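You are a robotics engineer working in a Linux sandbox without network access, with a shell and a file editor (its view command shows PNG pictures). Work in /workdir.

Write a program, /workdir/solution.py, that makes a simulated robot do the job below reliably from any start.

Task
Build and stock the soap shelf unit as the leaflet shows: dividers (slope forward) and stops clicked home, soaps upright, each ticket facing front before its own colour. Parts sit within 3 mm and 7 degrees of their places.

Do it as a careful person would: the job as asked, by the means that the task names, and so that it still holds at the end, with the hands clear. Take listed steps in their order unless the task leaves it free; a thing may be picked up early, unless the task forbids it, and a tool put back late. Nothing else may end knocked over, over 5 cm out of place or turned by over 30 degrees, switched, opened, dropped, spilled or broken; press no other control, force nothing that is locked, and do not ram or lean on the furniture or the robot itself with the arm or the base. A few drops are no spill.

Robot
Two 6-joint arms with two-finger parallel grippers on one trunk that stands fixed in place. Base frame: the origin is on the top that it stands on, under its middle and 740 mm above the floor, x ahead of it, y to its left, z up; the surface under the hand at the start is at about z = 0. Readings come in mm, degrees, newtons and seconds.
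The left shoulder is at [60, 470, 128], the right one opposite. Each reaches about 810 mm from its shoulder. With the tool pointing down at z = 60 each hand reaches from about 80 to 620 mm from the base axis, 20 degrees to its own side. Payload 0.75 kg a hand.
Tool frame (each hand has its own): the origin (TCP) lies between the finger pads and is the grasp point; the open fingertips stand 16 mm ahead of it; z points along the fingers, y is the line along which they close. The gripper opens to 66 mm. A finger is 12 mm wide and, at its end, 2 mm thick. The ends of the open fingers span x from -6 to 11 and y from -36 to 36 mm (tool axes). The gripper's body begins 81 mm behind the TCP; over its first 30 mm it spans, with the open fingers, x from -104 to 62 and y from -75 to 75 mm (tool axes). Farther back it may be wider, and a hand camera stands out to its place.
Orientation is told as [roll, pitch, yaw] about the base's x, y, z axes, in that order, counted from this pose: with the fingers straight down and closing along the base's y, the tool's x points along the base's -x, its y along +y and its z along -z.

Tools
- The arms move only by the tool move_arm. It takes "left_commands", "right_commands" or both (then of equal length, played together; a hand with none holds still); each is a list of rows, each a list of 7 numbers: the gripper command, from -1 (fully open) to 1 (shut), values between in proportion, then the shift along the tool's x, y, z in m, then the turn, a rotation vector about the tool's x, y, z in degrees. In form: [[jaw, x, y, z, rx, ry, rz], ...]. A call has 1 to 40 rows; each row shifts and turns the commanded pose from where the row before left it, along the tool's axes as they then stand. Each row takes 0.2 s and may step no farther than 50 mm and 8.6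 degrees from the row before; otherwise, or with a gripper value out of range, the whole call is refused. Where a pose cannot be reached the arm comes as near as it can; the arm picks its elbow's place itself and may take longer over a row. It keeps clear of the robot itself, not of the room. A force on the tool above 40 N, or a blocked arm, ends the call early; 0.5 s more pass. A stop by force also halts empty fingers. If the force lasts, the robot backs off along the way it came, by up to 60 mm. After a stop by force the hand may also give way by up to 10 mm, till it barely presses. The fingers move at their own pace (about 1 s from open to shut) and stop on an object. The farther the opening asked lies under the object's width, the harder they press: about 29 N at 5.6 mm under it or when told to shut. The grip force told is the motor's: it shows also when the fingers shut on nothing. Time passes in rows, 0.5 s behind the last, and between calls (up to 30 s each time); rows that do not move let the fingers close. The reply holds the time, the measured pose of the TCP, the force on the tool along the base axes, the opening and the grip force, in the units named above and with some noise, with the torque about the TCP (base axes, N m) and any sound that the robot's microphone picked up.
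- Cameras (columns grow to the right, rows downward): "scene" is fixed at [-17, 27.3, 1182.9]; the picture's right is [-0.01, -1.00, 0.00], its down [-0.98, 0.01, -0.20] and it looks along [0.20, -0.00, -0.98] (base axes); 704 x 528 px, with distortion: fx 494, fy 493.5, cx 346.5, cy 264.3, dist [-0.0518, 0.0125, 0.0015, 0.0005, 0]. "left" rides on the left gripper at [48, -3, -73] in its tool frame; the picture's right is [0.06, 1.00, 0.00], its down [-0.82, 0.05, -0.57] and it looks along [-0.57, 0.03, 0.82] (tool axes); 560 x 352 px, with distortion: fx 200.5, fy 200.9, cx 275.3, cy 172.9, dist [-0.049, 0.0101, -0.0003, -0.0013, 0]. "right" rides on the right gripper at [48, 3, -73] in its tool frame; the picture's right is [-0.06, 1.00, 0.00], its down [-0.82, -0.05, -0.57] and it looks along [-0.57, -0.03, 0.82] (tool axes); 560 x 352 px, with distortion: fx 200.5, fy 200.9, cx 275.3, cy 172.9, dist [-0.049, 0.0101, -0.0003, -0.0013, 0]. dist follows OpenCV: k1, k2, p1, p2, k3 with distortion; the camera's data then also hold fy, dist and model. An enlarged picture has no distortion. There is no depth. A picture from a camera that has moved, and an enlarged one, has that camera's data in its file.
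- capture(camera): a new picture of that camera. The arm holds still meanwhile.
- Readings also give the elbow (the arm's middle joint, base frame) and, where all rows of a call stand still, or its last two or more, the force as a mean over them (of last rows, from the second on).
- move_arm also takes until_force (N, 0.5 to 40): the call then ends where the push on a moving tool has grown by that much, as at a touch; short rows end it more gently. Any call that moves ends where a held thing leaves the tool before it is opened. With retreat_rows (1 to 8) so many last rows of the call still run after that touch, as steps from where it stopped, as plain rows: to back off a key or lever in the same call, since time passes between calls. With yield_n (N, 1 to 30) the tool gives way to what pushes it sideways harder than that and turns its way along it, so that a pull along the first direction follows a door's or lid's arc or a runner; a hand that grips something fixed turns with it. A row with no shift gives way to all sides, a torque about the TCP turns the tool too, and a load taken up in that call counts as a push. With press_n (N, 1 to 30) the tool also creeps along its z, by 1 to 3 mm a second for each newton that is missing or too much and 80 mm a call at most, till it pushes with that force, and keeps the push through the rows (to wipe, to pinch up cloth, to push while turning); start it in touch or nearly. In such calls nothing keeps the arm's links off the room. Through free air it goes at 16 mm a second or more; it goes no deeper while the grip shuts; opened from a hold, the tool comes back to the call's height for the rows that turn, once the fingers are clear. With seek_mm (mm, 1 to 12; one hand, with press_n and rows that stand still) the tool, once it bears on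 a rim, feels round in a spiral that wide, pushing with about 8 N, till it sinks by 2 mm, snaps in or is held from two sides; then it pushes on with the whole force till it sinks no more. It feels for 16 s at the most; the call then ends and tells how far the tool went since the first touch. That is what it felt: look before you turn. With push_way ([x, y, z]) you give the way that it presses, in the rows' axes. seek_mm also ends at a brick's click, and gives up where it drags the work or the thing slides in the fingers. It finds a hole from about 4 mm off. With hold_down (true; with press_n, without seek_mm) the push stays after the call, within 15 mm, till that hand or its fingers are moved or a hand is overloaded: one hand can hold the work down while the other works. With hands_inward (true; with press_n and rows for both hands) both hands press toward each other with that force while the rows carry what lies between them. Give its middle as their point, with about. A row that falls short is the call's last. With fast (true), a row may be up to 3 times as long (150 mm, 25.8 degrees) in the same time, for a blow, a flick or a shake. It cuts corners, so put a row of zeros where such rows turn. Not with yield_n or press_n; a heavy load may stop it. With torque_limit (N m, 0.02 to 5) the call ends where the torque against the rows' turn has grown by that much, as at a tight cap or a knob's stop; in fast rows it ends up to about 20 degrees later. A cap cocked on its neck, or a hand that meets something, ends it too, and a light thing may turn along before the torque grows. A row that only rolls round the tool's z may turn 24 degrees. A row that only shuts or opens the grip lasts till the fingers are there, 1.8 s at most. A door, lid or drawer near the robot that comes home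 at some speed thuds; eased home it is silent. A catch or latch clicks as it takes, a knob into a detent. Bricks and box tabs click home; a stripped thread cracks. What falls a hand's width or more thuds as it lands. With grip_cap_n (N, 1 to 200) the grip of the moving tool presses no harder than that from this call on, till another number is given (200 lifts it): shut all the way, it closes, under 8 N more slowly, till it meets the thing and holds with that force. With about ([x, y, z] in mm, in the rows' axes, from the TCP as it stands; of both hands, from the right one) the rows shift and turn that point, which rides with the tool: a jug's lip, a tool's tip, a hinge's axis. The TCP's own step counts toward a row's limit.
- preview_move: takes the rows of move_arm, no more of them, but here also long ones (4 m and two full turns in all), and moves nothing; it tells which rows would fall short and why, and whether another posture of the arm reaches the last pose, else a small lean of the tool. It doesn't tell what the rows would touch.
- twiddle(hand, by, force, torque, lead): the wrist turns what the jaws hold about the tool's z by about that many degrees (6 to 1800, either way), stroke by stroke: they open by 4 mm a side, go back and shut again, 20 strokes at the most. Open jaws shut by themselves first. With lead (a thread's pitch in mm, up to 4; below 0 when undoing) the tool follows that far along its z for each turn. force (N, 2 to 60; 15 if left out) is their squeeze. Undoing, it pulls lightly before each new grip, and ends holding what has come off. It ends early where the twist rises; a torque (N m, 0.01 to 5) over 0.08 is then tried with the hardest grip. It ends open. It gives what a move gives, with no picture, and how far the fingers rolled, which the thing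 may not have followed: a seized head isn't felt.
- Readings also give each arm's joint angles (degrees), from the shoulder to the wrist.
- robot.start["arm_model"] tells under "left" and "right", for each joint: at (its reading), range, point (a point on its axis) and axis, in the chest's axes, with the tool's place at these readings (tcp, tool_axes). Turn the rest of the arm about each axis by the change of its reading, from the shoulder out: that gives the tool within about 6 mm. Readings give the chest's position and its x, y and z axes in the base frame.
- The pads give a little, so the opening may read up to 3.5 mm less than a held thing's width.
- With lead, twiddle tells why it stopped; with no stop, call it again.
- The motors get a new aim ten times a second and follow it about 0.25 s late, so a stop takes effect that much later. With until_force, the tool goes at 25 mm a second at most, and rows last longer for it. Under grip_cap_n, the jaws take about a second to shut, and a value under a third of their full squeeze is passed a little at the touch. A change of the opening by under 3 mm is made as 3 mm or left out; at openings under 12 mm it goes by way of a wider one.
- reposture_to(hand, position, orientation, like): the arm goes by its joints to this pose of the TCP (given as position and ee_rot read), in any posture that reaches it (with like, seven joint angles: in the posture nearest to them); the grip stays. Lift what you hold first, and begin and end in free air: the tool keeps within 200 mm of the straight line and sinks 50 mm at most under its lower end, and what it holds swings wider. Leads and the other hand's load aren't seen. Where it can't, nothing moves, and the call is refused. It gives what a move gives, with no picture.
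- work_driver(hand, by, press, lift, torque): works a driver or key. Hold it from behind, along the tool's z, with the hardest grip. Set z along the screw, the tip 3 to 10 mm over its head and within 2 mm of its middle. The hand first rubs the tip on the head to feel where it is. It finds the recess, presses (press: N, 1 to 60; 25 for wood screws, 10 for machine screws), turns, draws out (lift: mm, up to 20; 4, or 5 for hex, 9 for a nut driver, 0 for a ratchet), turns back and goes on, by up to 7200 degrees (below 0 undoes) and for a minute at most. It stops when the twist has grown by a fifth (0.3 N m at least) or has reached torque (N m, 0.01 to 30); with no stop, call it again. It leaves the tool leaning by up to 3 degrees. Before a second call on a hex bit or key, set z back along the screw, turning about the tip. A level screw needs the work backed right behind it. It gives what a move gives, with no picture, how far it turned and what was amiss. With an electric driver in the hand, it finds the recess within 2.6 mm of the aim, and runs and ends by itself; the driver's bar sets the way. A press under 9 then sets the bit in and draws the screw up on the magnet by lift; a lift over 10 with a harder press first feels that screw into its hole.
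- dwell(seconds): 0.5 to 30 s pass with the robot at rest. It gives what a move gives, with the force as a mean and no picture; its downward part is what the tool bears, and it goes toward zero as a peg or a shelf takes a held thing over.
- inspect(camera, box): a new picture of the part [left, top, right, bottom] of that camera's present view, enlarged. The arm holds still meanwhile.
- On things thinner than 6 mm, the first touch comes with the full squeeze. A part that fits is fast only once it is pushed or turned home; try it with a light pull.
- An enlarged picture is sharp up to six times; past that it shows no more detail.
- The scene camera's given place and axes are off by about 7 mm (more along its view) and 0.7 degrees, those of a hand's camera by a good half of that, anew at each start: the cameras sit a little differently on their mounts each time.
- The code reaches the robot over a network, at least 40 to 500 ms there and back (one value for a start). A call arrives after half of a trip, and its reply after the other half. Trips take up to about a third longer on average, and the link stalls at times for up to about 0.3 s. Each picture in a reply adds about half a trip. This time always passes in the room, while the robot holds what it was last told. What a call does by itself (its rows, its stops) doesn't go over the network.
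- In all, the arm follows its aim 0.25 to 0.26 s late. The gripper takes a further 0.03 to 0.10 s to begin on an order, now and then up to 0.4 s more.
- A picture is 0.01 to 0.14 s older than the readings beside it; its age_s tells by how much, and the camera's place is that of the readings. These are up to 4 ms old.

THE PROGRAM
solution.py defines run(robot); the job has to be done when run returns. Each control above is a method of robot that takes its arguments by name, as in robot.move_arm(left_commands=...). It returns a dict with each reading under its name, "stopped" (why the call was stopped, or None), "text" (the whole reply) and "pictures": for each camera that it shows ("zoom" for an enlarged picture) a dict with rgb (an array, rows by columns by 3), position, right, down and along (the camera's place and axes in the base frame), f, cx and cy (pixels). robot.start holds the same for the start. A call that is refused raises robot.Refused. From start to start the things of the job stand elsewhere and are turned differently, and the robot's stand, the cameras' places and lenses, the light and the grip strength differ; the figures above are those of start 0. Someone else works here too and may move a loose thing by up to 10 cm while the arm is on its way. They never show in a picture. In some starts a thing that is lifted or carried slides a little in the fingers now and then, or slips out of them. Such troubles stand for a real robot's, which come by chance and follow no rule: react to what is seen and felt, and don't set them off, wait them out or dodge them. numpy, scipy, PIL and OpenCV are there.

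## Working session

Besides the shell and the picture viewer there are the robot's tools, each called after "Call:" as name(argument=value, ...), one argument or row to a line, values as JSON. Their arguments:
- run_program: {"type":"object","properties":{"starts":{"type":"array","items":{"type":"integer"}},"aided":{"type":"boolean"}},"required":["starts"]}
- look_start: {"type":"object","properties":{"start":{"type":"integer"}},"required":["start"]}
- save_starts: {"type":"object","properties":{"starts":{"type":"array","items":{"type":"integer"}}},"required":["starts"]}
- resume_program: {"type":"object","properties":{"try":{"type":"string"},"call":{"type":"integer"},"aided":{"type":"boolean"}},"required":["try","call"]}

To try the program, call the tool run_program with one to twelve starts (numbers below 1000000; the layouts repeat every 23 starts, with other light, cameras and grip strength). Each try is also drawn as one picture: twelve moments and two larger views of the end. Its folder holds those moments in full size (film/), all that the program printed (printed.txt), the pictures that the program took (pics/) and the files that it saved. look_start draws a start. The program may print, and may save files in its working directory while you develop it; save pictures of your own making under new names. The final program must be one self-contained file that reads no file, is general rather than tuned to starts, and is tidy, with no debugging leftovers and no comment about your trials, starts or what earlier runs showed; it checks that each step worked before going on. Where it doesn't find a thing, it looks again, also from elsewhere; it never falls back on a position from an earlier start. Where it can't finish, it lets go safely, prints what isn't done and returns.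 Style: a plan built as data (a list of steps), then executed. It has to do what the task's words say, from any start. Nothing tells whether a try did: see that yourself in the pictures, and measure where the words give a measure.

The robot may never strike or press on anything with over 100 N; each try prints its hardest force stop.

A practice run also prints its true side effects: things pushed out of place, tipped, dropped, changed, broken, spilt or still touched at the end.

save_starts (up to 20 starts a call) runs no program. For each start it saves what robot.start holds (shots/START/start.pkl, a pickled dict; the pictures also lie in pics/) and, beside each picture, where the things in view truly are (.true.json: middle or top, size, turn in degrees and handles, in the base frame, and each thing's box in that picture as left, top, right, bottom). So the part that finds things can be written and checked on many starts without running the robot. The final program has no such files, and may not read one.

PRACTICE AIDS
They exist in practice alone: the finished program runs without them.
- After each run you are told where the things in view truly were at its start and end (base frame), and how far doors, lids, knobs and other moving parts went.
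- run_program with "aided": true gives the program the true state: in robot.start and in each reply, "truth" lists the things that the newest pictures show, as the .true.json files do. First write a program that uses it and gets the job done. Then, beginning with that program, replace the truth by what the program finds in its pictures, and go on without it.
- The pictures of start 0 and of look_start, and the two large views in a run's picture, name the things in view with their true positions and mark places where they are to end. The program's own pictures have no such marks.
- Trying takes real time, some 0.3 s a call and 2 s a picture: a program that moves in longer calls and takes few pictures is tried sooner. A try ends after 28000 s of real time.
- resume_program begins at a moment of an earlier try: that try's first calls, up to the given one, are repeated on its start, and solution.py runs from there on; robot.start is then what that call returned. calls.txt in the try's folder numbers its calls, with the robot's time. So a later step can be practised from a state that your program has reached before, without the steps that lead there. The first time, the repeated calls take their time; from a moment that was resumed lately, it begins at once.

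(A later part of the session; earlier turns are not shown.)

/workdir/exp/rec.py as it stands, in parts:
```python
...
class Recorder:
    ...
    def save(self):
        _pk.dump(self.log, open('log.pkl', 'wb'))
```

Call:
run_program(
  starts=[95,96,97,98,99,100,101,102,103,20,21,22],
)

```text
start 95: the program ran to its end; ended at 908 s after 591 calls; force stops 0; side effects: none; picture: runs/033_start95/film.png
truly, at the start (base frame, mm): green price ticket middle [184.0, 89.0, 23.0], turned -82.0 degrees; green soap carton middle [114.0, -60.0, 42.0], turned 59.0 degrees; green soap carton middle [330.0, -350.0, 42.0], turned 93.0 degrees; pink price ticket middle [194.0, 25.0, 23.0], turned -82.0 degrees; pink soap carton middle [265.0, -414.0, 42.0], turned -32.0 degrees; pink soap carton middle [159.0, -342.0, 42.0], turned -148.0 degrees; orange price ticket middle [175.0, 152.0, 23.0], turned -82.0 degrees; orange soap carton middle [143.0, -185.0, 42.0], turned -3.0 degrees; orange soap carton middle [446.0, -287.0, 42.0], turned 53.0 degrees; divider middle [313.0, 107.0, 35.0], turned -172.0 degrees; divider middle [349.0, 113.0, 35.0], turned -172.0 degrees; divider middle [384.0, 118.0, 35.0], turned -172.0 degrees; divider middle [420.0, 123.0, 35.0], turned -172.0 degrees; front stop middle [215.0, 158.0, 23.0], turned -82.0 degrees; back stop middle [262.0, 165.0, 36.0], turned -82.0 degrees; front stop middle [224.0, 94.0, 23.0], turned -82.0 degrees
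truly, at the end (base frame, mm): green price ticket middle [226.0, -86.0, 26.0], turned -90.0 degrees; green soap carton middle [300.0, -85.0, 60.0], turned 90.0 degrees; green soap carton middle [271.0, -87.0, 60.0], turned 90.0 degrees; pink price ticket middle [227.0, -150.0, 26.0], turned -90.0 degrees; pink soap carton middle [271.0, -150.0, 60.0], turned 90.0 degrees; pink soap carton middle [300.0, -151.0, 60.0], turned -91.0 degrees; orange price ticket middle [226.0, -214.0, 26.0], turned -90.0 degrees; orange soap carton middle [271.0, -214.0, 60.0], turned -90.0 degrees; orange soap carton middle [300.0, -214.0, 60.0], turned -90.0 degrees; divider middle [292.0, -246.0, 38.0], turned -90.0 degrees; divider middle [292.0, -182.0, 38.0], turned -90.0 degrees; divider middle [292.0, -118.0, 38.0], turned -90.0 degrees; divider middle [292.0, -54.0, 38.0], turned -90.0 degrees; front stop middle [255.0, -86.0, 26.0], turned -90.0 degrees; front stop middle [255.0, -150.0, 26.0], turned -90.0 degrees; back stop middle [323.0, -150.0, 39.0], turned -90.0 degrees
The unit is built and stocked.

start 96: the program ran to its end; ended at 1084 s after 600 calls; force stops 0; side effects: none; picture: runs/033_start96/film.png
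truly, at the start (base frame, mm): green price ticket middle [204.0, 184.0, 23.0], turned -84.0 degrees; green soap carton middle [148.0, -48.0, 42.0], turned -72.0 degrees; green soap carton middle [242.0, -231.0, 42.0], turned -126.0 degrees; pink price ticket middle [211.0, 120.0, 23.0], turned -84.0 degrees; pink soap carton middle [51.0, -216.0, 42.0], turned -129.0 degrees; pink soap carton middle [402.0, -229.0, 42.0], turned 28.0 degrees; orange price ticket middle [197.0, 248.0, 23.0], turned -84.0 degrees; orange soap carton middle [191.0, -372.0, 42.0], turned 143.0 degrees; orange soap carton middle [426.0, -133.0, 42.0], turned 161.0 degrees; divider middle [333.0, 198.0, 35.0], turned -174.0 degrees; divider middle [369.0, 201.0, 35.0], turned -174.0 degrees; divider middle [405.0, 205.0, 35.0], turned -174.0 degrees; divider middle [441.0, 209.0, 35.0], turned -174.0 degrees; front stop middle [237.0, 252.0, 23.0], turned -84.0 degrees; back stop middle [284.0, 257.0, 36.0], turned -84.0 degrees; front stop middle [244.0, 188.0, 23.0], turned -84.0 degrees
truly, at the end (base frame, mm): green price ticket middle [226.0, 14.0, 26.0], turned -90.0 degrees; green soap carton middle [271.0, 14.0, 60.0], turned -91.0 degrees; green soap carton middle [300.0, 14.0, 60.0], turned 90.0 degrees; pink price ticket middle [226.0, -50.0, 26.0], turned -90.0 degrees; pink soap carton middle [300.0, -48.0, 60.0], turned 90.0 degrees; pink soap carton middle [271.0, -52.0, 60.0], turned 90.0 degrees; orange price ticket middle [226.0, -114.0, 26.0], turned -90.0 degrees; orange soap carton middle [300.0, -113.0, 60.0], turned 90.0 degrees; orange soap carton middle [271.0, -114.0, 60.0], turned 90.0 degrees; divider middle [292.0, -146.0, 38.0], turned -90.0 degrees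; divider middle [292.0, -82.0, 38.0], turned -90.0 degrees; divider middle [292.0, -18.0, 38.0], turned -90.0 degrees; divider middle [292.0, 46.0, 38.0], turned -90.0 degrees; front stop middle [255.0, 14.0, 26.0], turned -90.0 degrees; back stop middle [323.0, 14.0, 39.0], turned -90.0 degrees; front stop middle [255.0, -50.0, 26.0], turned -90.0 degrees
The unit is built and stocked.

start 97: the program ran to its end; ended at 956 s after 556 calls; force stops 0; side effects: none; picture: runs/033_start97/film.png
truly, at the start (base frame, mm): green price ticket middle [155.0, 255.0, 23.0], turned -87.0 degrees; green soap carton middle [433.0, -110.0, 42.0], turned 81.0 degrees; green soap carton middle [420.0, -194.0, 42.0], turned -174.0 degrees; pink price ticket middle [159.0, 191.0, 23.0], turned -87.0 degrees; pink soap carton middle [120.0, -11.0, 42.0], turned 113.0 degrees; pink soap carton middle [335.0, -236.0, 42.0], turned 178.0 degrees; orange price ticket middle [152.0, 319.0, 23.0], turned -87.0 degrees; orange soap carton middle [248.0, -243.0, 42.0], turned -134.0 degrees; orange soap carton middle [351.0, -376.0, 42.0], turned -130.0 degrees; divider middle [285.0, 263.0, 35.0], turned -177.0 degrees; divider middle [321.0, 265.0, 35.0], turned -177.0 degrees; divider middle [357.0, 267.0, 35.0], turned -177.0 degrees; divider middle [393.0, 269.0, 35.0], turned -177.0 degrees; front stop middle [192.0, 321.0, 23.0], turned -87.0 degrees; back stop middle [239.0, 324.0, 36.0], turned -87.0 degrees; front stop middle [195.0, 258.0, 23.0], turned -87.0 degrees
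truly, at the end (base frame, mm): green price ticket middle [226.0, 64.0, 26.0], turned -90.0 degrees; green soap carton middle [299.0, 66.0, 60.0], turned -90.0 degrees; green soap carton middle [271.0, 65.0, 60.0], turned -90.0 degrees; pink price ticket middle [226.0, 0.0, 26.0], turned -90.0 degrees; pink soap carton middle [300.0, 0.0, 60.0], turned 90.0 degrees; pink soap carton middle [271.0, 2.0, 60.0], turned -90.0 degrees; orange price ticket middle [226.0, -64.0, 30.0], turned -90.0 degrees; orange soap carton middle [299.0, -63.0, 60.0], turned 90.0 degrees; orange soap carton middle [271.0, -64.0, 60.0], turned -90.0 degrees; divider middle [292.0, -96.0, 38.0], turned -90.0 degrees; divider middle [292.0, -32.0, 38.0], turned -90.0 degrees; divider middle [292.0, 32.0, 38.0], turned -90.0 degrees; divider middle [292.0, 96.0, 38.0], turned -90.0 degrees; front stop middle [255.0, 64.0, 26.0], turned -90.0 degrees; front stop middle [255.0, 0.0, 26.0], turned -90.0 degrees; front stop middle [255.0, -64.0, 26.0], turned -90.0 degrees
The unit is built and stocked.

start 98: the program ran to its end; ended at 937 s after 636 calls; force stops 0; side effects: none; picture: runs/033_start98/film.png
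truly, at the start (base frame, mm): green price ticket middle [191.0, 225.0, 23.0], turned -95.0 degrees; green soap carton middle [344.0, -217.0, 42.0], turned 114.0 degrees; green soap carton middle [279.0, -430.0, 42.0], turned 129.0 degrees; pink price ticket middle [185.0, 161.0, 23.0], turned -95.0 degrees; pink soap carton middle [150.0, -205.0, 42.0], turned -8.0 degrees; pink soap carton middle [470.0, -257.0, 42.0], turned 176.0 degrees; orange price ticket middle [196.0, 289.0, 23.0], turned -95.0 degrees; orange soap carton middle [91.0, -25.0, 42.0], turned 44.0 degrees; orange soap carton middle [98.0, -324.0, 42.0], turned -138.0 degrees; divider middle [320.0, 214.0, 35.0], turned 175.0 degrees; divider middle [356.0, 211.0, 35.0], turned 175.0 degrees; divider middle [392.0, 208.0, 35.0], turned 175.0 degrees; divider middle [428.0, 205.0, 35.0], turned 175.0 degrees; front stop middle [236.0, 285.0, 23.0], turned -95.0 degrees; back stop middle [283.0, 281.0, 36.0], turned -95.0 degrees; front stop middle [230.0, 221.0, 23.0], turned -95.0 degrees
truly, at the end (base frame, mm): green price ticket middle [226.0, 14.0, 26.0], turned -90.0 degrees; green soap carton middle [271.0, 15.0, 60.0], turned 90.0 degrees; green soap carton middle [299.0, 15.0, 60.0], turned 90.0 degrees; pink price ticket middle [227.0, -50.0, 26.0], turned -90.0 degrees; pink soap carton middle [271.0, -50.0, 60.0], turned 90.0 degrees; pink soap carton middle [300.0, -49.0, 60.0], turned 90.0 degrees; orange price ticket middle [226.0, -114.0, 26.0], turned -90.0 degrees; orange soap carton middle [299.0, -114.0, 60.0], turned 90.0 degrees; orange soap carton middle [271.0, -115.0, 60.0], turned -90.0 degrees; divider middle [292.0, -146.0, 38.0], turned -90.0 degrees; divider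 middle [292.0, -82.0, 38.0], turned -90.0 degrees; divider middle [292.0, -18.0, 38.0], turned -90.0 degrees; divider middle [292.0, 46.0, 38.0], turned -90.0 degrees; front stop middle [255.0, 14.0, 26.0], turned -90.0 degrees; back stop middle [323.0, 14.0, 39.0], turned -90.0 degrees; front stop middle [255.0, -50.0, 26.0], turned -90.0 degrees
The unit is built and stocked.

start 99: the program ran to its end; ended at 983 s after 690 calls; force stops 0; side effects: none; picture: runs/033_start99/film.png
truly, at the start (base frame, mm): green price ticket middle [230.0, 183.0, 23.0], turned -80.0 degrees; green soap carton middle [346.0, -312.0, 42.0], turned 122.0 degrees; green soap carton middle [279.0, -220.0, 42.0], turned -44.0 degrees; pink price ticket middle [241.0, 120.0, 23.0], turned -80.0 degrees; pink soap carton middle [449.0, 48.0, 42.0], turned -164.0 degrees; pink soap carton middle [332.0, -436.0, 42.0], turned 56.0 degrees; orange price ticket middle [219.0, 246.0, 23.0], turned -80.0 degrees; orange soap carton middle [432.0, -64.0, 42.0], turned 122.0 degrees; orange soap carton middle [427.0, -279.0, 42.0], turned -124.0 degrees; divider middle [358.0, 206.0, 35.0], turned -170.0 degrees; divider middle [393.0, 212.0, 35.0], turned -170.0 degrees; divider middle [429.0, 219.0, 35.0], turned -170.0 degrees; divider middle [464.0, 225.0, 35.0], turned -170.0 degrees; front stop middle [258.0, 253.0, 23.0], turned -80.0 degrees; back stop middle [305.0, 262.0, 36.0], turned -80.0 degrees; front stop middle [269.0, 190.0, 23.0], turned -80.0 degrees
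truly, at the end (base frame, mm): green price ticket middle [226.0, 14.0, 26.0], turned -90.0 degrees; green soap carton middle [298.0, 14.0, 60.0], turned 90.0 degrees; green soap carton middle [270.0, 15.0, 60.0], turned -90.0 degrees; pink price ticket middle [226.0, -50.0, 26.0], turned -90.0 degrees; pink soap carton middle [299.0, -50.0, 60.0], turned -91.0 degrees; pink soap carton middle [270.0, -50.0, 60.0], turned 90.0 degrees; orange price ticket middle [226.0, -114.0, 26.0], turned -90.0 degrees; orange soap carton middle [271.0, -114.0, 60.0], turned 90.0 degrees; orange soap carton middle [299.0, -114.0, 60.0], turned -90.0 degrees; divider middle [292.0, -146.0, 38.0], turned -90.0 degrees; divider middle [292.0, -82.0, 38.0], turned -90.0 degrees; divider middle [292.0, -18.0, 38.0], turned -90.0 degrees; divider middle [292.0, 46.0, 38.0], turned -90.0 degrees; front stop middle [255.0, 14.0, 26.0], turned -90.0 degrees; front stop middle [255.0, -50.0, 26.0], turned -90.0 degrees; back stop middle [323.0, -50.0, 39.0], turned -90.0 degrees
The unit is built and stocked.

start 100: the program ran to its end; ended at 1043 s after 634 calls; force stops 0; side effects: none; picture: runs/033_start100/film.png
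truly, at the start (base frame, mm): green price ticket middle [158.0, 225.0, 23.0], turned -89.0 degrees; green soap carton middle [410.0, -113.0, 42.0], turned -118.0 degrees; green soap carton middle [270.0, -277.0, 42.0], turned -51.0 degrees; pink price ticket middle [159.0, 161.0, 23.0], turned -89.0 degrees; pink soap carton middle [407.0, 59.0, 42.0], turned -94.0 degrees; pink soap carton middle [390.0, -212.0, 42.0], turned 155.0 degrees; orange price ticket middle [156.0, 289.0, 23.0], turned -89.0 degrees; orange soap carton middle [114.0, 36.0, 42.0], turned -45.0 degrees; orange soap carton middle [492.0, -262.0, 42.0], turned -159.0 degrees; divider middle [288.0, 228.0, 35.0], turned -179.0 degrees; divider middle [324.0, 229.0, 35.0], turned -179.0 degrees; divider middle [360.0, 230.0, 35.0], turned -179.0 degrees; divider middle [396.0, 230.0, 35.0], turned -179.0 degrees; front stop middle [196.0, 290.0, 23.0], turned -89.0 degrees; back stop middle [244.0, 291.0, 36.0], turned -89.0 degrees; front stop middle [198.0, 226.0, 23.0], turned -89.0 degrees
truly, at the end (base frame, mm): green price ticket middle [226.0, 14.0, 26.0], turned -90.0 degrees; green soap carton middle [298.0, 13.0, 60.0], turned -90.0 degrees; green soap carton middle [271.0, 13.0, 60.0], turned -90.0 degrees; pink price ticket middle [227.0, -50.0, 26.0], turned -90.0 degrees; pink soap carton middle [298.0, -49.0, 60.0], turned -90.0 degrees; pink soap carton middle [270.0, -50.0, 60.0], turned -90.0 degrees; orange price ticket middle [226.0, -115.0, 26.0], turned -90.0 degrees; orange soap carton middle [270.0, -115.0, 60.0], turned -90.0 degrees; orange soap carton middle [299.0, -115.0, 60.0], turned -90.0 degrees; divider middle [292.0, -146.0, 38.0], turned -90.0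 degrees; divider middle [292.0, -82.0, 38.0], turned -90.0 degrees; divider middle [292.0, -18.0, 38.0], turned -90.0 degrees; divider middle [292.0, 46.0, 38.0], turned -90.0 degrees; front stop middle [255.0, 14.0, 26.0], turned -90.0 degrees; front stop middle [255.0, -50.0, 26.0], turned -90.0 degrees; front stop middle [255.0, -114.0, 26.0], turned -90.0 degrees
The unit is built and stocked.

start 101: the program ran to its end; ended at 1224 s after 683 calls; force stops 0; side effects: none; picture: runs/033_start101/film.png
truly, at the start (base frame, mm): green price ticket middle [235.0, 199.0, 23.0], turned -88.0 degrees; green soap carton middle [320.0, -326.0, 42.0], turned 99.0 degrees; green soap carton middle [253.0, -248.0, 42.0], turned -65.0 degrees; pink price ticket middle [237.0, 135.0, 23.0], turned -88.0 degrees; pink soap carton middle [100.0, -230.0, 42.0], turned 156.0 degrees; pink soap carton middle [487.0, -313.0, 42.0], turned -103.0 degrees; orange price ticket middle [233.0, 263.0, 23.0], turned -88.0 degrees; orange soap carton middle [386.0, -138.0, 42.0], turned -87.0 degrees; orange soap carton middle [444.0, -61.0, 42.0], turned -4.0 degrees; divider middle [365.0, 203.0, 35.0], turned -178.0 degrees; divider middle [401.0, 205.0, 35.0], turned -178.0 degrees; divider middle [437.0, 206.0, 35.0], turned -178.0 degrees; divider middle [473.0, 207.0, 35.0], turned -178.0 degrees; front stop middle [273.0, 264.0, 23.0], turned -88.0 degrees; back stop middle [320.0, 266.0, 36.0], turned -88.0 degrees; front stop middle [275.0, 200.0, 23.0], turned -88.0 degrees
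truly, at the end (base frame, mm): green price ticket middle [226.0, 14.0, 26.0], turned -90.0 degrees; green soap carton middle [271.0, 14.0, 60.0], turned 90.0 degrees; green soap carton middle [300.0, 14.0, 60.0], turned -90.0 degrees; pink price ticket middle [226.0, -50.0, 26.0], turned -90.0 degrees; pink soap carton middle [300.0, -50.0, 60.0], turned 90.0 degrees; pink soap carton middle [271.0, -50.0, 60.0], turned -90.0 degrees; orange price ticket middle [226.0, -114.0, 26.0], turned -90.0 degrees; orange soap carton middle [271.0, -114.0, 60.0], turned -91.0 degrees; orange soap carton middle [298.0, -114.0, 60.0], turned -90.0 degrees; divider middle [292.0, -146.0, 38.0], turned -90.0 degrees; divider middle [292.0, -82.0, 38.0], turned -90.0 degrees; divider middle [292.0, -18.0, 38.0], turned -90.0 degrees; divider middle [292.0, 46.0, 38.0], turned -90.0 degrees; front stop middle [255.0, 14.0, 26.0], turned -90.0 degrees; back stop middle [323.0, 14.0, 39.0], turned -90.0 degrees; front stop middle [255.0, -50.0, 26.0], turned -90.0 degrees
The unit is built and stocked.

start 102: the program ran to its end; ended at 1060 s after 611 calls; force stops 0; side effects: none; picture: runs/033_start102/film.png
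truly, at the start (base frame, mm): green price ticket middle [169.0, 204.0, 23.0], turned -85.0 degrees; green soap carton middle [208.0, -451.0, 42.0], turned 80.0 degrees; green soap carton middle [228.0, -317.0, 42.0], turned 170.0 degrees; pink price ticket middle [174.0, 140.0, 23.0], turned -85.0 degrees; pink soap carton middle [125.0, -25.0, 42.0], turned 41.0 degrees; pink soap carton middle [113.0, -203.0, 42.0], turned 32.0 degrees; orange price ticket middle [164.0, 267.0, 23.0], turned -85.0 degrees; orange soap carton middle [64.0, -298.0, 42.0], turned -124.0 degrees; orange soap carton middle [437.0, -216.0, 42.0], turned -111.0 degrees; divider middle [299.0, 214.0, 35.0], turned -175.0 degrees; divider middle [335.0, 217.0, 35.0], turned -175.0 degrees; divider middle [370.0, 220.0, 35.0], turned -175.0 degrees; divider middle [406.0, 223.0, 35.0], turned -175.0 degrees; front stop middle [204.0, 271.0, 23.0], turned -85.0 degrees; back stop middle [251.0, 274.0, 36.0], turned -85.0 degrees; front stop middle [209.0, 207.0, 23.0], turned -85.0 degrees
truly, at the end (base frame, mm): green price ticket middle [226.0, 14.0, 26.0], turned -90.0 degrees; green soap carton middle [299.0, 15.0, 60.0], turned 90.0 degrees; green soap carton middle [271.0, 15.0, 60.0], turned 90.0 degrees; pink price ticket middle [226.0, -50.0, 26.0], turned -90.0 degrees; pink soap carton middle [300.0, -49.0, 60.0], turned -90.0 degrees; pink soap carton middle [270.0, -50.0, 60.0], turned 90.0 degrees; orange price ticket middle [226.0, -114.0, 26.0], turned -90.0 degrees; orange soap carton middle [271.0, -114.0, 60.0], turned 90.0 degrees; orange soap carton middle [299.0, -113.0, 60.0], turned -91.0 degrees; divider middle [292.0, -146.0, 38.0], turned -90.0 degrees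; divider middle [292.0, -82.0, 38.0], turned -90.0 degrees; divider middle [292.0, -18.0, 38.0], turned -90.0 degrees; divider middle [292.0, 46.0, 38.0], turned -90.0 degrees; front stop middle [255.0, 14.0, 26.0], turned -90.0 degrees; back stop middle [323.0, 14.0, 39.0], turned -90.0 degrees; front stop middle [255.0, -50.0, 26.0], turned -90.0 degrees
The unit is built and stocked.

start 103: the program ran to its end; ended at 897 s after 612 calls; force stops 0; side effects: none; picture: runs/033_start103/film.png
truly, at the start (base frame, mm): green price ticket middle [218.0, 184.0, 23.0], turned -85.0 degrees; green soap carton middle [52.0, -231.0, 42.0], turned 9.0 degrees; green soap carton middle [269.0, -221.0, 42.0], turned -99.0 degrees; pink price ticket middle [224.0, 120.0, 23.0], turned -85.0 degrees; pink soap carton middle [323.0, -217.0, 42.0], turned -97.0 degrees; pink soap carton middle [413.0, -26.0, 42.0], turned -137.0 degrees; orange price ticket middle [212.0, 248.0, 23.0], turned -85.0 degrees; orange soap carton middle [397.0, -296.0, 42.0], turned 62.0 degrees; orange soap carton middle [49.0, -115.0, 42.0], turned -65.0 degrees; divider middle [347.0, 196.0, 35.0], turned -175.0 degrees; divider middle [383.0, 199.0, 35.0], turned -175.0 degrees; divider middle [419.0, 202.0, 35.0], turned -175.0 degrees; divider middle [455.0, 206.0, 35.0], turned -175.0 degrees; front stop middle [252.0, 251.0, 23.0], turned -85.0 degrees; back stop middle [299.0, 256.0, 36.0], turned -85.0 degrees; front stop middle [258.0, 187.0, 23.0], turned -85.0 degrees
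truly, at the end (base frame, mm): green price ticket middle [226.0, 14.0, 26.0], turned -90.0 degrees; green soap carton middle [271.0, 14.0, 60.0], turned -90.0 degrees; green soap carton middle [299.0, 14.0, 60.0], turned -90.0 degrees; pink price ticket middle [225.0, -50.0, 26.0], turned -90.0 degrees; pink soap carton middle [271.0, -50.0, 60.0], turned -90.0 degrees; pink soap carton middle [300.0, -51.0, 60.0], turned 90.0 degrees; orange price ticket middle [226.0, -114.0, 26.0], turned -90.0 degrees; orange soap carton middle [271.0, -114.0, 60.0], turned 90.0 degrees; orange soap carton middle [300.0, -114.0, 60.0], turned -90.0 degrees; divider middle [292.0, -146.0, 38.0], turned -90.0 degrees; divider middle [292.0, -82.0, 38.0], turned -90.0 degrees; divider middle [292.0, -18.0, 38.0], turned -90.0 degrees; divider middle [292.0, 46.0, 38.0], turned -90.0 degrees; front stop middle [255.0, 14.0, 26.0], turned -90.0 degrees; back stop middle [323.0, 14.0, 39.0], turned -90.0 degrees; front stop middle [255.0, -50.0, 26.0], turned -90.0 degrees
The unit is built and stocked.

start 20: the program ran to its end; ended at 977 s after 664 calls; force stops 0; side effects: none; picture: runs/033_start20/film.png
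truly, at the start (base frame, mm): green price ticket middle [131.0, 177.0, 23.0], turned -94.0 degrees; green soap carton middle [433.0, -36.0, 42.0], turned -29.0 degrees; green soap carton middle [296.0, -483.0, 42.0], turned 29.0 degrees; pink price ticket middle [126.0, 113.0, 23.0], turned -94.0 degrees; pink soap carton middle [251.0, -389.0, 42.0], turned -67.0 degrees; pink soap carton middle [150.0, -174.0, 42.0], turned 93.0 degrees; orange price ticket middle [135.0, 241.0, 23.0], turned -94.0 degrees; orange soap carton middle [192.0, -306.0, 42.0], turned 17.0 degrees; orange soap carton middle [465.0, -205.0, 42.0], turned -154.0 degrees; divider middle [261.0, 168.0, 35.0], turned 176.0 degrees; divider middle [296.0, 165.0, 35.0], turned 176.0 degrees; divider middle [332.0, 163.0, 35.0], turned 176.0 degrees; divider middle [368.0, 160.0, 35.0], turned 176.0 degrees; front stop middle [175.0, 238.0, 23.0], turned -94.0 degrees; back stop middle [223.0, 235.0, 36.0], turned -94.0 degrees; front stop middle [171.0, 174.0, 23.0], turned -94.0 degrees
truly, at the end (base frame, mm): green price ticket middle [226.0, -36.0, 26.0], turned -90.0 degrees; green soap carton middle [300.0, -35.0, 60.0], turned 90.0 degrees; green soap carton middle [271.0, -37.0, 60.0], turned 90.0 degrees; pink price ticket middle [226.0, -100.0, 26.0], turned -90.0 degrees; pink soap carton middle [299.0, -100.0, 60.0], turned -90.0 degrees; pink soap carton middle [271.0, -99.0, 60.0], turned 90.0 degrees; orange price ticket middle [226.0, -164.0, 26.0], turned -90.0 degrees; orange soap carton middle [271.0, -163.0, 60.0], turned -90.0 degrees; orange soap carton middle [300.0, -164.0, 60.0], turned -90.0 degrees; divider middle [292.0, -196.0, 38.0], turned -90.0 degrees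; divider middle [292.0, -132.0, 38.0], turned -90.0 degrees; divider middle [292.0, -68.0, 38.0], turned -90.0 degrees; divider middle [292.0, -4.0, 38.0], turned -90.0 degrees; front stop middle [255.0, -36.0, 26.0], turned -90.0 degrees; back stop middle [323.0, -36.0, 39.0], turned -90.0 degrees; front stop middle [255.0, -100.0, 26.0], turned -90.0 degrees
The unit is built and stocked.

start 21: the program ran to its end; ended at 964 s after 636 calls; force stops 0; side effects: none; picture: runs/033_start21/film.png
truly, at the start (base frame, mm): green price ticket middle [158.0, 198.0, 23.0], turned -91.0 degrees; green soap carton middle [84.0, -126.0, 42.0], turned -36.0 degrees; green soap carton middle [444.0, -26.0, 42.0], turned 79.0 degrees; pink price ticket middle [157.0, 134.0, 23.0], turned -91.0 degrees; pink soap carton middle [267.0, -266.0, 42.0], turned -54.0 degrees; pink soap carton middle [465.0, -353.0, 42.0], turned 69.0 degrees; orange price ticket middle [160.0, 262.0, 23.0], turned -91.0 degrees; orange soap carton middle [306.0, -422.0, 42.0], turned -89.0 degrees; orange soap carton middle [143.0, -199.0, 42.0], turned 111.0 degrees; divider middle [288.0, 196.0, 35.0], turned 179.0 degrees; divider middle [324.0, 195.0, 35.0], turned 179.0 degrees; divider middle [360.0, 194.0, 35.0], turned 179.0 degrees; divider middle [396.0, 194.0, 35.0], turned 179.0 degrees; front stop middle [200.0, 261.0, 23.0], turned -91.0 degrees; back stop middle [247.0, 260.0, 36.0], turned -91.0 degrees; front stop middle [198.0, 197.0, 23.0], turned -91.0 degrees
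truly, at the end (base frame, mm): green price ticket middle [226.0, 14.0, 26.0], turned -90.0 degrees; green soap carton middle [270.0, 13.0, 60.0], turned -90.0 degrees; green soap carton middle [300.0, 13.0, 60.0], turned -90.0 degrees; pink price ticket middle [226.0, -50.0, 26.0], turned -90.0 degrees; pink soap carton middle [300.0, -50.0, 60.0], turned -90.0 degrees; pink soap carton middle [271.0, -50.0, 60.0], turned 90.0 degrees; orange price ticket middle [225.0, -114.0, 26.0], turned -90.0 degrees; orange soap carton middle [270.0, -114.0, 60.0], turned -90.0 degrees; orange soap carton middle [299.0, -113.0, 60.0], turned 90.0 degrees; divider middle [292.0, -146.0, 38.0], turned -90.0 degrees; divider middle [292.0, -82.0, 38.0], turned -90.0 degrees; divider middle [292.0, -18.0, 38.0], turned -90.0 degrees; divider middle [292.0, 46.0, 38.0], turned -90.0 degrees; front stop middle [255.0, 14.0, 26.0], turned -90.0 degrees; back stop middle [323.0, 14.0, 39.0], turned -90.0 degrees; front stop middle [255.0, -50.0, 26.0], turned -90.0 degrees
The unit is built and stocked.

start 22: the program ran to its end; ended at 899 s after 608 calls; force stops 0; side effects: none; picture: runs/033_start22/film.png
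truly, at the start (base frame, mm): green price ticket middle [181.0, 200.0, 23.0], turned -96.0 degrees; green soap carton middle [79.0, -176.0, 42.0], turned -81.0 degrees; green soap carton middle [226.0, -211.0, 42.0], turned -10.0 degrees; pink price ticket middle [175.0, 136.0, 23.0], turned -96.0 degrees; pink soap carton middle [112.0, -266.0, 42.0], turned 169.0 degrees; pink soap carton middle [455.0, 7.0, 42.0], turned -11.0 degrees; orange price ticket middle [187.0, 263.0, 23.0], turned -96.0 degrees; orange soap carton middle [127.0, -76.0, 42.0], turned 114.0 degrees; orange soap carton middle [408.0, -395.0, 42.0], turned 167.0 degrees; divider middle [310.0, 187.0, 35.0], turned 174.0 degrees; divider middle [346.0, 183.0, 35.0], turned 174.0 degrees; divider middle [382.0, 180.0, 35.0], turned 174.0 degrees; divider middle [418.0, 176.0, 35.0], turned 174.0 degrees; front stop middle [227.0, 259.0, 23.0], turned -96.0 degrees; back stop middle [275.0, 255.0, 36.0], turned -96.0 degrees; front stop middle [221.0, 196.0, 23.0], turned -96.0 degrees
truly, at the end (base frame, mm): green price ticket middle [226.0, 14.0, 26.0], turned -90.0 degrees; green soap carton middle [300.0, 14.0, 60.0], turned -90.0 degrees; green soap carton middle [271.0, 14.0, 60.0], turned -90.0 degrees; pink price ticket middle [226.0, -50.0, 26.0], turned -90.0 degrees; pink soap carton middle [271.0, -52.0, 60.0], turned -90.0 degrees; pink soap carton middle [300.0, -51.0, 60.0], turned -90.0 degrees; orange price ticket middle [226.0, -114.0, 26.0], turned -90.0 degrees; orange soap carton middle [299.0, -115.0, 60.0], turned -91.0 degrees; orange soap carton middle [271.0, -115.0, 60.0], turned 89.0 degrees; divider middle [292.0, -146.0, 38.0], turned -90.0 degrees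; divider middle [292.0, -82.0, 38.0], turned -90.0 degrees; divider middle [292.0, -18.0, 38.0], turned -90.0 degrees; divider middle [292.0, 46.0, 38.0], turned -90.0 degrees; front stop middle [255.0, 14.0, 26.0], turned -90.0 degrees; back stop middle [323.0, 14.0, 39.0], turned -90.0 degrees; front stop middle [255.0, -50.0, 26.0], turned -90.0 degrees
The unit is built and stocked.
```

```bash
cd /workdir && ls runs/033_start97 && grep -v "move_arm$\|capture$\|inspect$" runs/033_start97/calls.txt | head -20; ls runs/033_start97/pics/*scene.png | xargs -n1 basename | tr '\n' ' '; grep -n "orange price" runs/0*/result* 2>/dev/null | head -2; cat runs/033_start97/pics/006_scene.json | head -c 400
```

```text
calls.txt
film
film.png
pics
printed.txt
solution.py
2 4.7 s reposture_to
4 10.2 s reposture_to
000_scene.png 006_scene.png 008_scene.png 032_scene.png 040_scene.png 065_scene.png 094_scene.png 122_scene.png 149_scene.png 173_scene.png 197_scene.png 223_scene.png 247_scene.png 272_scene.png 297_scene.png 324_scene.png 348_scene.png 372_scene.png 399_scene.png 428_scene.png 458_scene.png 488_scene.png 516_scene.png 539_scene.png 568_scene.png {"position": [-155.0, 424.8, 869.1], "right": [-0.7379, -0.6749, 0.0], "down": [-0.5367, 0.5868, -0.6064], "along": [0.4092, -0.4474, -0.7952], "f": 487.9, "cx": 346.5, "cy": 264.3, "fy": 487.4, "dist": [-0.0518, 0.0125, 0.0015, 0.0005, 0], "model": "radial", "age_s": 0.101}
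```

```bash
cd /workdir && ls runs/033_start97/pics/*.png | xargs -n1 basename | awk -F_ '$1>=297 && $1<=400' | tr '\n' ' '; cat > /tmp/v10.py <<'EOF'
import sys,glob,numpy as np,cv2
from PIL import Image
d='/workdir/runs/033_start97/pics/'
fs=[f for f in sorted(glob.glob(d+'*.png')) if 297<int(f.split('/')[-1][:3])<324]
ims=[]
for f in fs[-6:]:
    im=np.array(Image.open(f).convert('RGB')).astype(float);im=np.clip(im*150/np.percentile(im,80),0,255).astype(np.uint8)
    im=cv2.resize(im[60:300,160:400],(480,480),interpolation=cv2.INTER_CUBIC);cv2.putText(im,f.split('/')[-1],(5,15),0,0.5,(255,255,0));ims.append(im)
Image.fromarray(np.vstack([np.hstack(ims[:3]),np.hstack(ims[3:6])])).save('/tmp/v10.png')
EOF
python3 /tmp/v10.py; sed -n 288,318p runs/033_start97/calls.txt | tr '\n' ';'
```

```text
297_scene.png 299_left.png 301_left.png 303_left.png 312_left.png 314_left.png 318_left.png 324_scene.png 326_left.png 328_left.png 330_left.png 337_left.png 340_left.png 343_left.png 347_left.png 348_scene.png 350_left.png 352_left.png 354_left.png 360_left.png 362_left.png 367_left.png 371_left.png 372_scene.png 373_zoom.png 374_zoom.png 376_left.png 378_left.png 380_left.png 386_left.png 388_left.png 393_left.png 397_left.png 399_scene.png 288 480.8 s move_arm;289 481.1 s capture;290 487.2 s move_arm;291 487.5 s capture;292 489.2 s move_arm;293 489.6 s capture;294 491.6 s move_arm;295 491.9 s capture;296 493.2 s move_arm;297 494.2 s move_arm;298 495.6 s move_arm;299 496.8 s move_arm;300 498.6 s move_arm;301 505.5 s move_arm;302 505.8 s capture;303 507.9 s move_arm;304 508.2 s capture;305 510.1 s move_arm;306 511.3 s move_arm;307 511.6 s capture;308 512.9 s move_arm;309 514.3 s move_arm;310 516.4 s move_arm;311 516.7 s capture;312 517.3 s capture;313 523.6 s move_arm;314 524.0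 s capture;315 525.6 s move_arm;316 525.9 s capture;317 527.9 s move_arm;318 528.2 s capture;
```

View /tmp/v10.png

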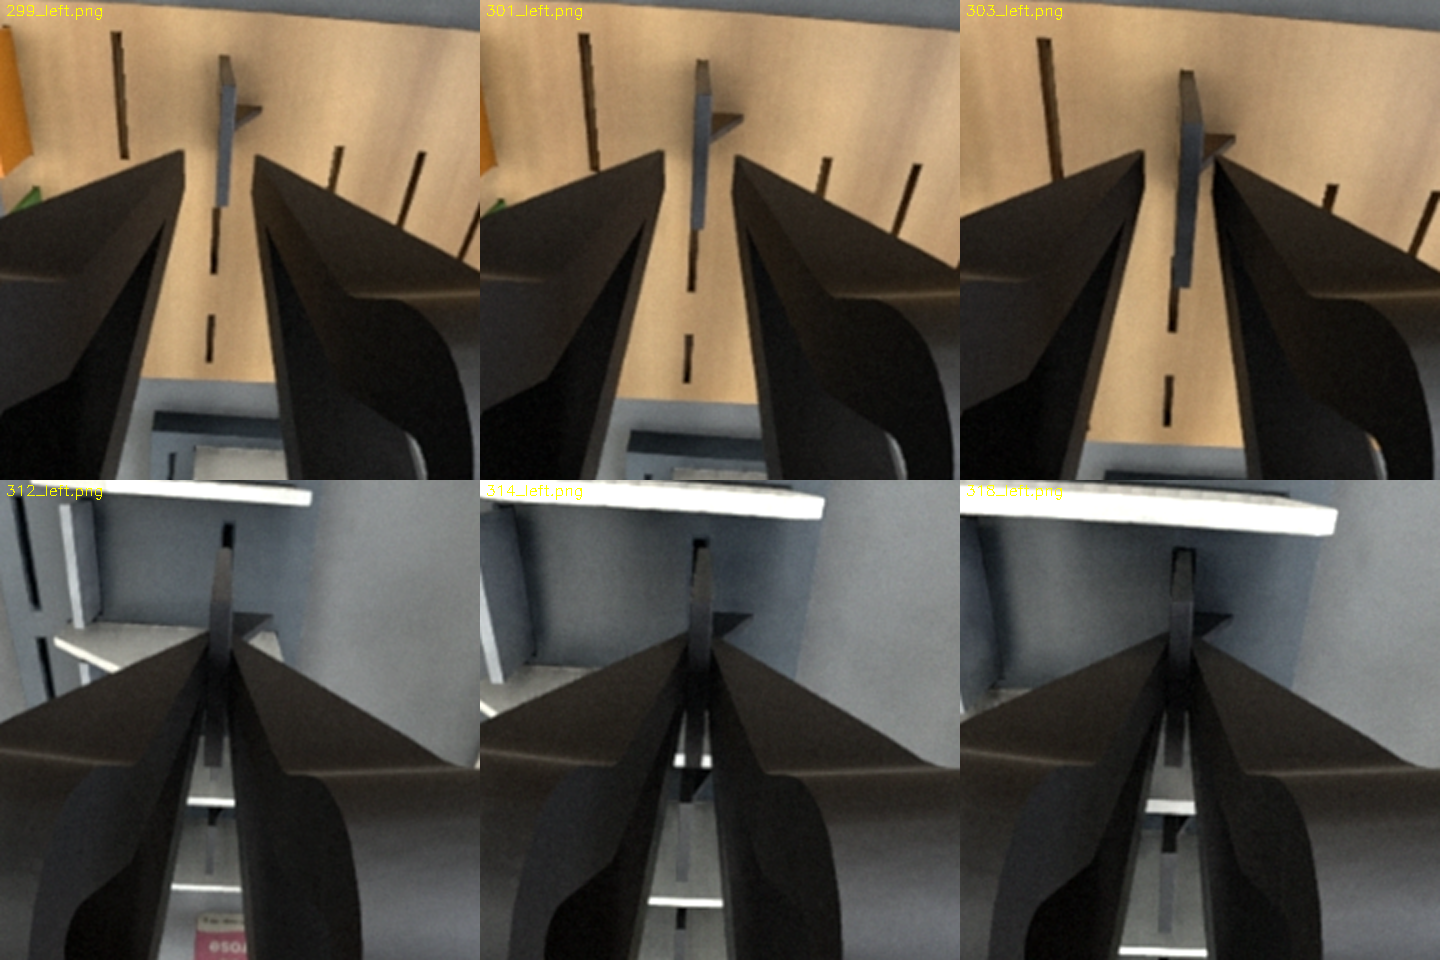

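```bash
cd /workdir && cat > /tmp/v10.py <<'EOF'
import sys,glob,numpy as np,cv2
from PIL import Image
d='/workdir/runs/033_start97/pics/'
ims=[]
for n in (337,340,343,347):
    f=d+'%d_left.png'%n
    im=np.array(Image.open(f).convert('RGB')).astype(float);im=np.clip(im*150/np.percentile(im,80),0,255).astype(np.uint8)
    im=cv2.resize(im[70:270,190:370],(450,500),interpolation=cv2.INTER_CUBIC);cv2.putText(im,f.split('/')[-1],(5,15),0,0.5,(255,255,0));ims.append(im)
Image.fromarray(np.hstack(ims)).save('/tmp/v10.png')
EOF
python3 /tmp/v10.py; for n in 330 337 340 343 347; do python3 -c "
import json;d=json.load(open('runs/033_start97/pics/${n}_left.json'));print($n,d['position'],d['along'])"; done; grep -h -A0 "part ticket" runs/029_*/log.txt runs/032_*/log.txt | sed 's/.*\[//; s/\]//' | sort -k3 -n | awk '{print $3, $4, $8}' | tr '\n' ';'
```

```text
330 [160.4, 368.3, 110.9] [-0.0131, -0.5532, -0.833]
337 [232.5, -16.0, 154.9] [-0.0334, -0.5518, -0.8333]
340 [234.4, -15.8, 131.3] [-0.0381, -0.5423, -0.8393]
343 [234.2, -15.7, 117.8] [-0.032, -0.5511, -0.8338]
347 [233.6, -15.0, 150.9] [-0.0306, -0.5461, -0.8371]
-0.4 -0.5 1.00;-0.4 0.2 0.94;-0.3 -0.4 0.83;-0.3 -0.1 0.92;-0.2 0.4 1.00;-0.2 0.1 1.00;-0.2 0.3 1.00;-0.2 0.4 1.00;-0.2 0.5 1.00;-0.2 0.4 1.00;-0.2 0.1 0.89;-0.2 -0.3 0.99;-0.2 0.4 0.97;-0.1 -0.3 1.00;-0.1 -0.4 0.94;-0.1 0.6 0.97;-0.1 0.8 1.00;-0.1 -0.4 0.92;-0.1 -0.4 0.59;-0.1 0. 0.89;-0.1 0.4 0.97;-0.1 0.5 1.00;-0.1 -0.2 1.00;-0.1 0.8 1.00;-0.1 0.5 0.91;-0.1 0.5 1.00;0. -0.3 0.99;0. 0.2 1.00;0. 0.1 1.00;0. 0.1 1.00;0. -0.4 0.95;0. -0.3 0.89;  ;  ;  ;  ;  ;  ;  ;  ;  ;  ;  ;  ;  ;  ;  ;  ;  ;  ;  ;  ;  ;  ;  ;  ;  ;  ;  ;  ;  ;  ;  ;  ;  ;  ;  ;  ;  ;  ;  ;  ;  ;  ;  ;  ;  ;  ;  ;  ;  ;  ;  ;  ;  ;  ;  ;  ;  ;  ;  ;  ;  ;  ;  ;  ;  ;  ;  ;  ;  ;  ;  ;  ;0.1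 -0.1 0.98;0.1 -0.2 1.00;0.1 -0.4 0.90;0.1 -0.4 1.00;0.1 0. 0.98;0.1 0.2 0.97;0.1 0.7 1.00;0.1 0.8 0.91;0.1 -0.4 0.97;0.1 -0.4 0.97;0.1 -0.1 1.00;0.1 0. 0.87;0.1 0.3 1.00;0.2 0. 1.00;0.2 -0.3 0.97;0.2 0.3 1.00;0.2 -0.6 0.81;0.2 0.3 0.98;0.2 -0.1 1.00;0.2 -0.3 0.70;0.3 0.4 1.00;0.3 -0.2 1.00;0.3 -0.6 0.83;0.3 0.5 1.00;0.3 -0.5 0.92;0.3 0.4 1.00;0.3 -0.5 0.98;0.3 0.3 1.00;0.3 -0.6 1.00;0.4 0.3 0.98;0.4 0.5 0.95;0.4 0.5 0.96;0.5 -1. 0.99;0.5 -0.3 0.98;0.6 -1.1 0.10;0.6 0.4 0.82;0.6 0. 1.00;0.7 -1.3 0.94;0.7 -0.9 0.93;1. -0.3 0.96;1.1 -0.9 0.92;
```

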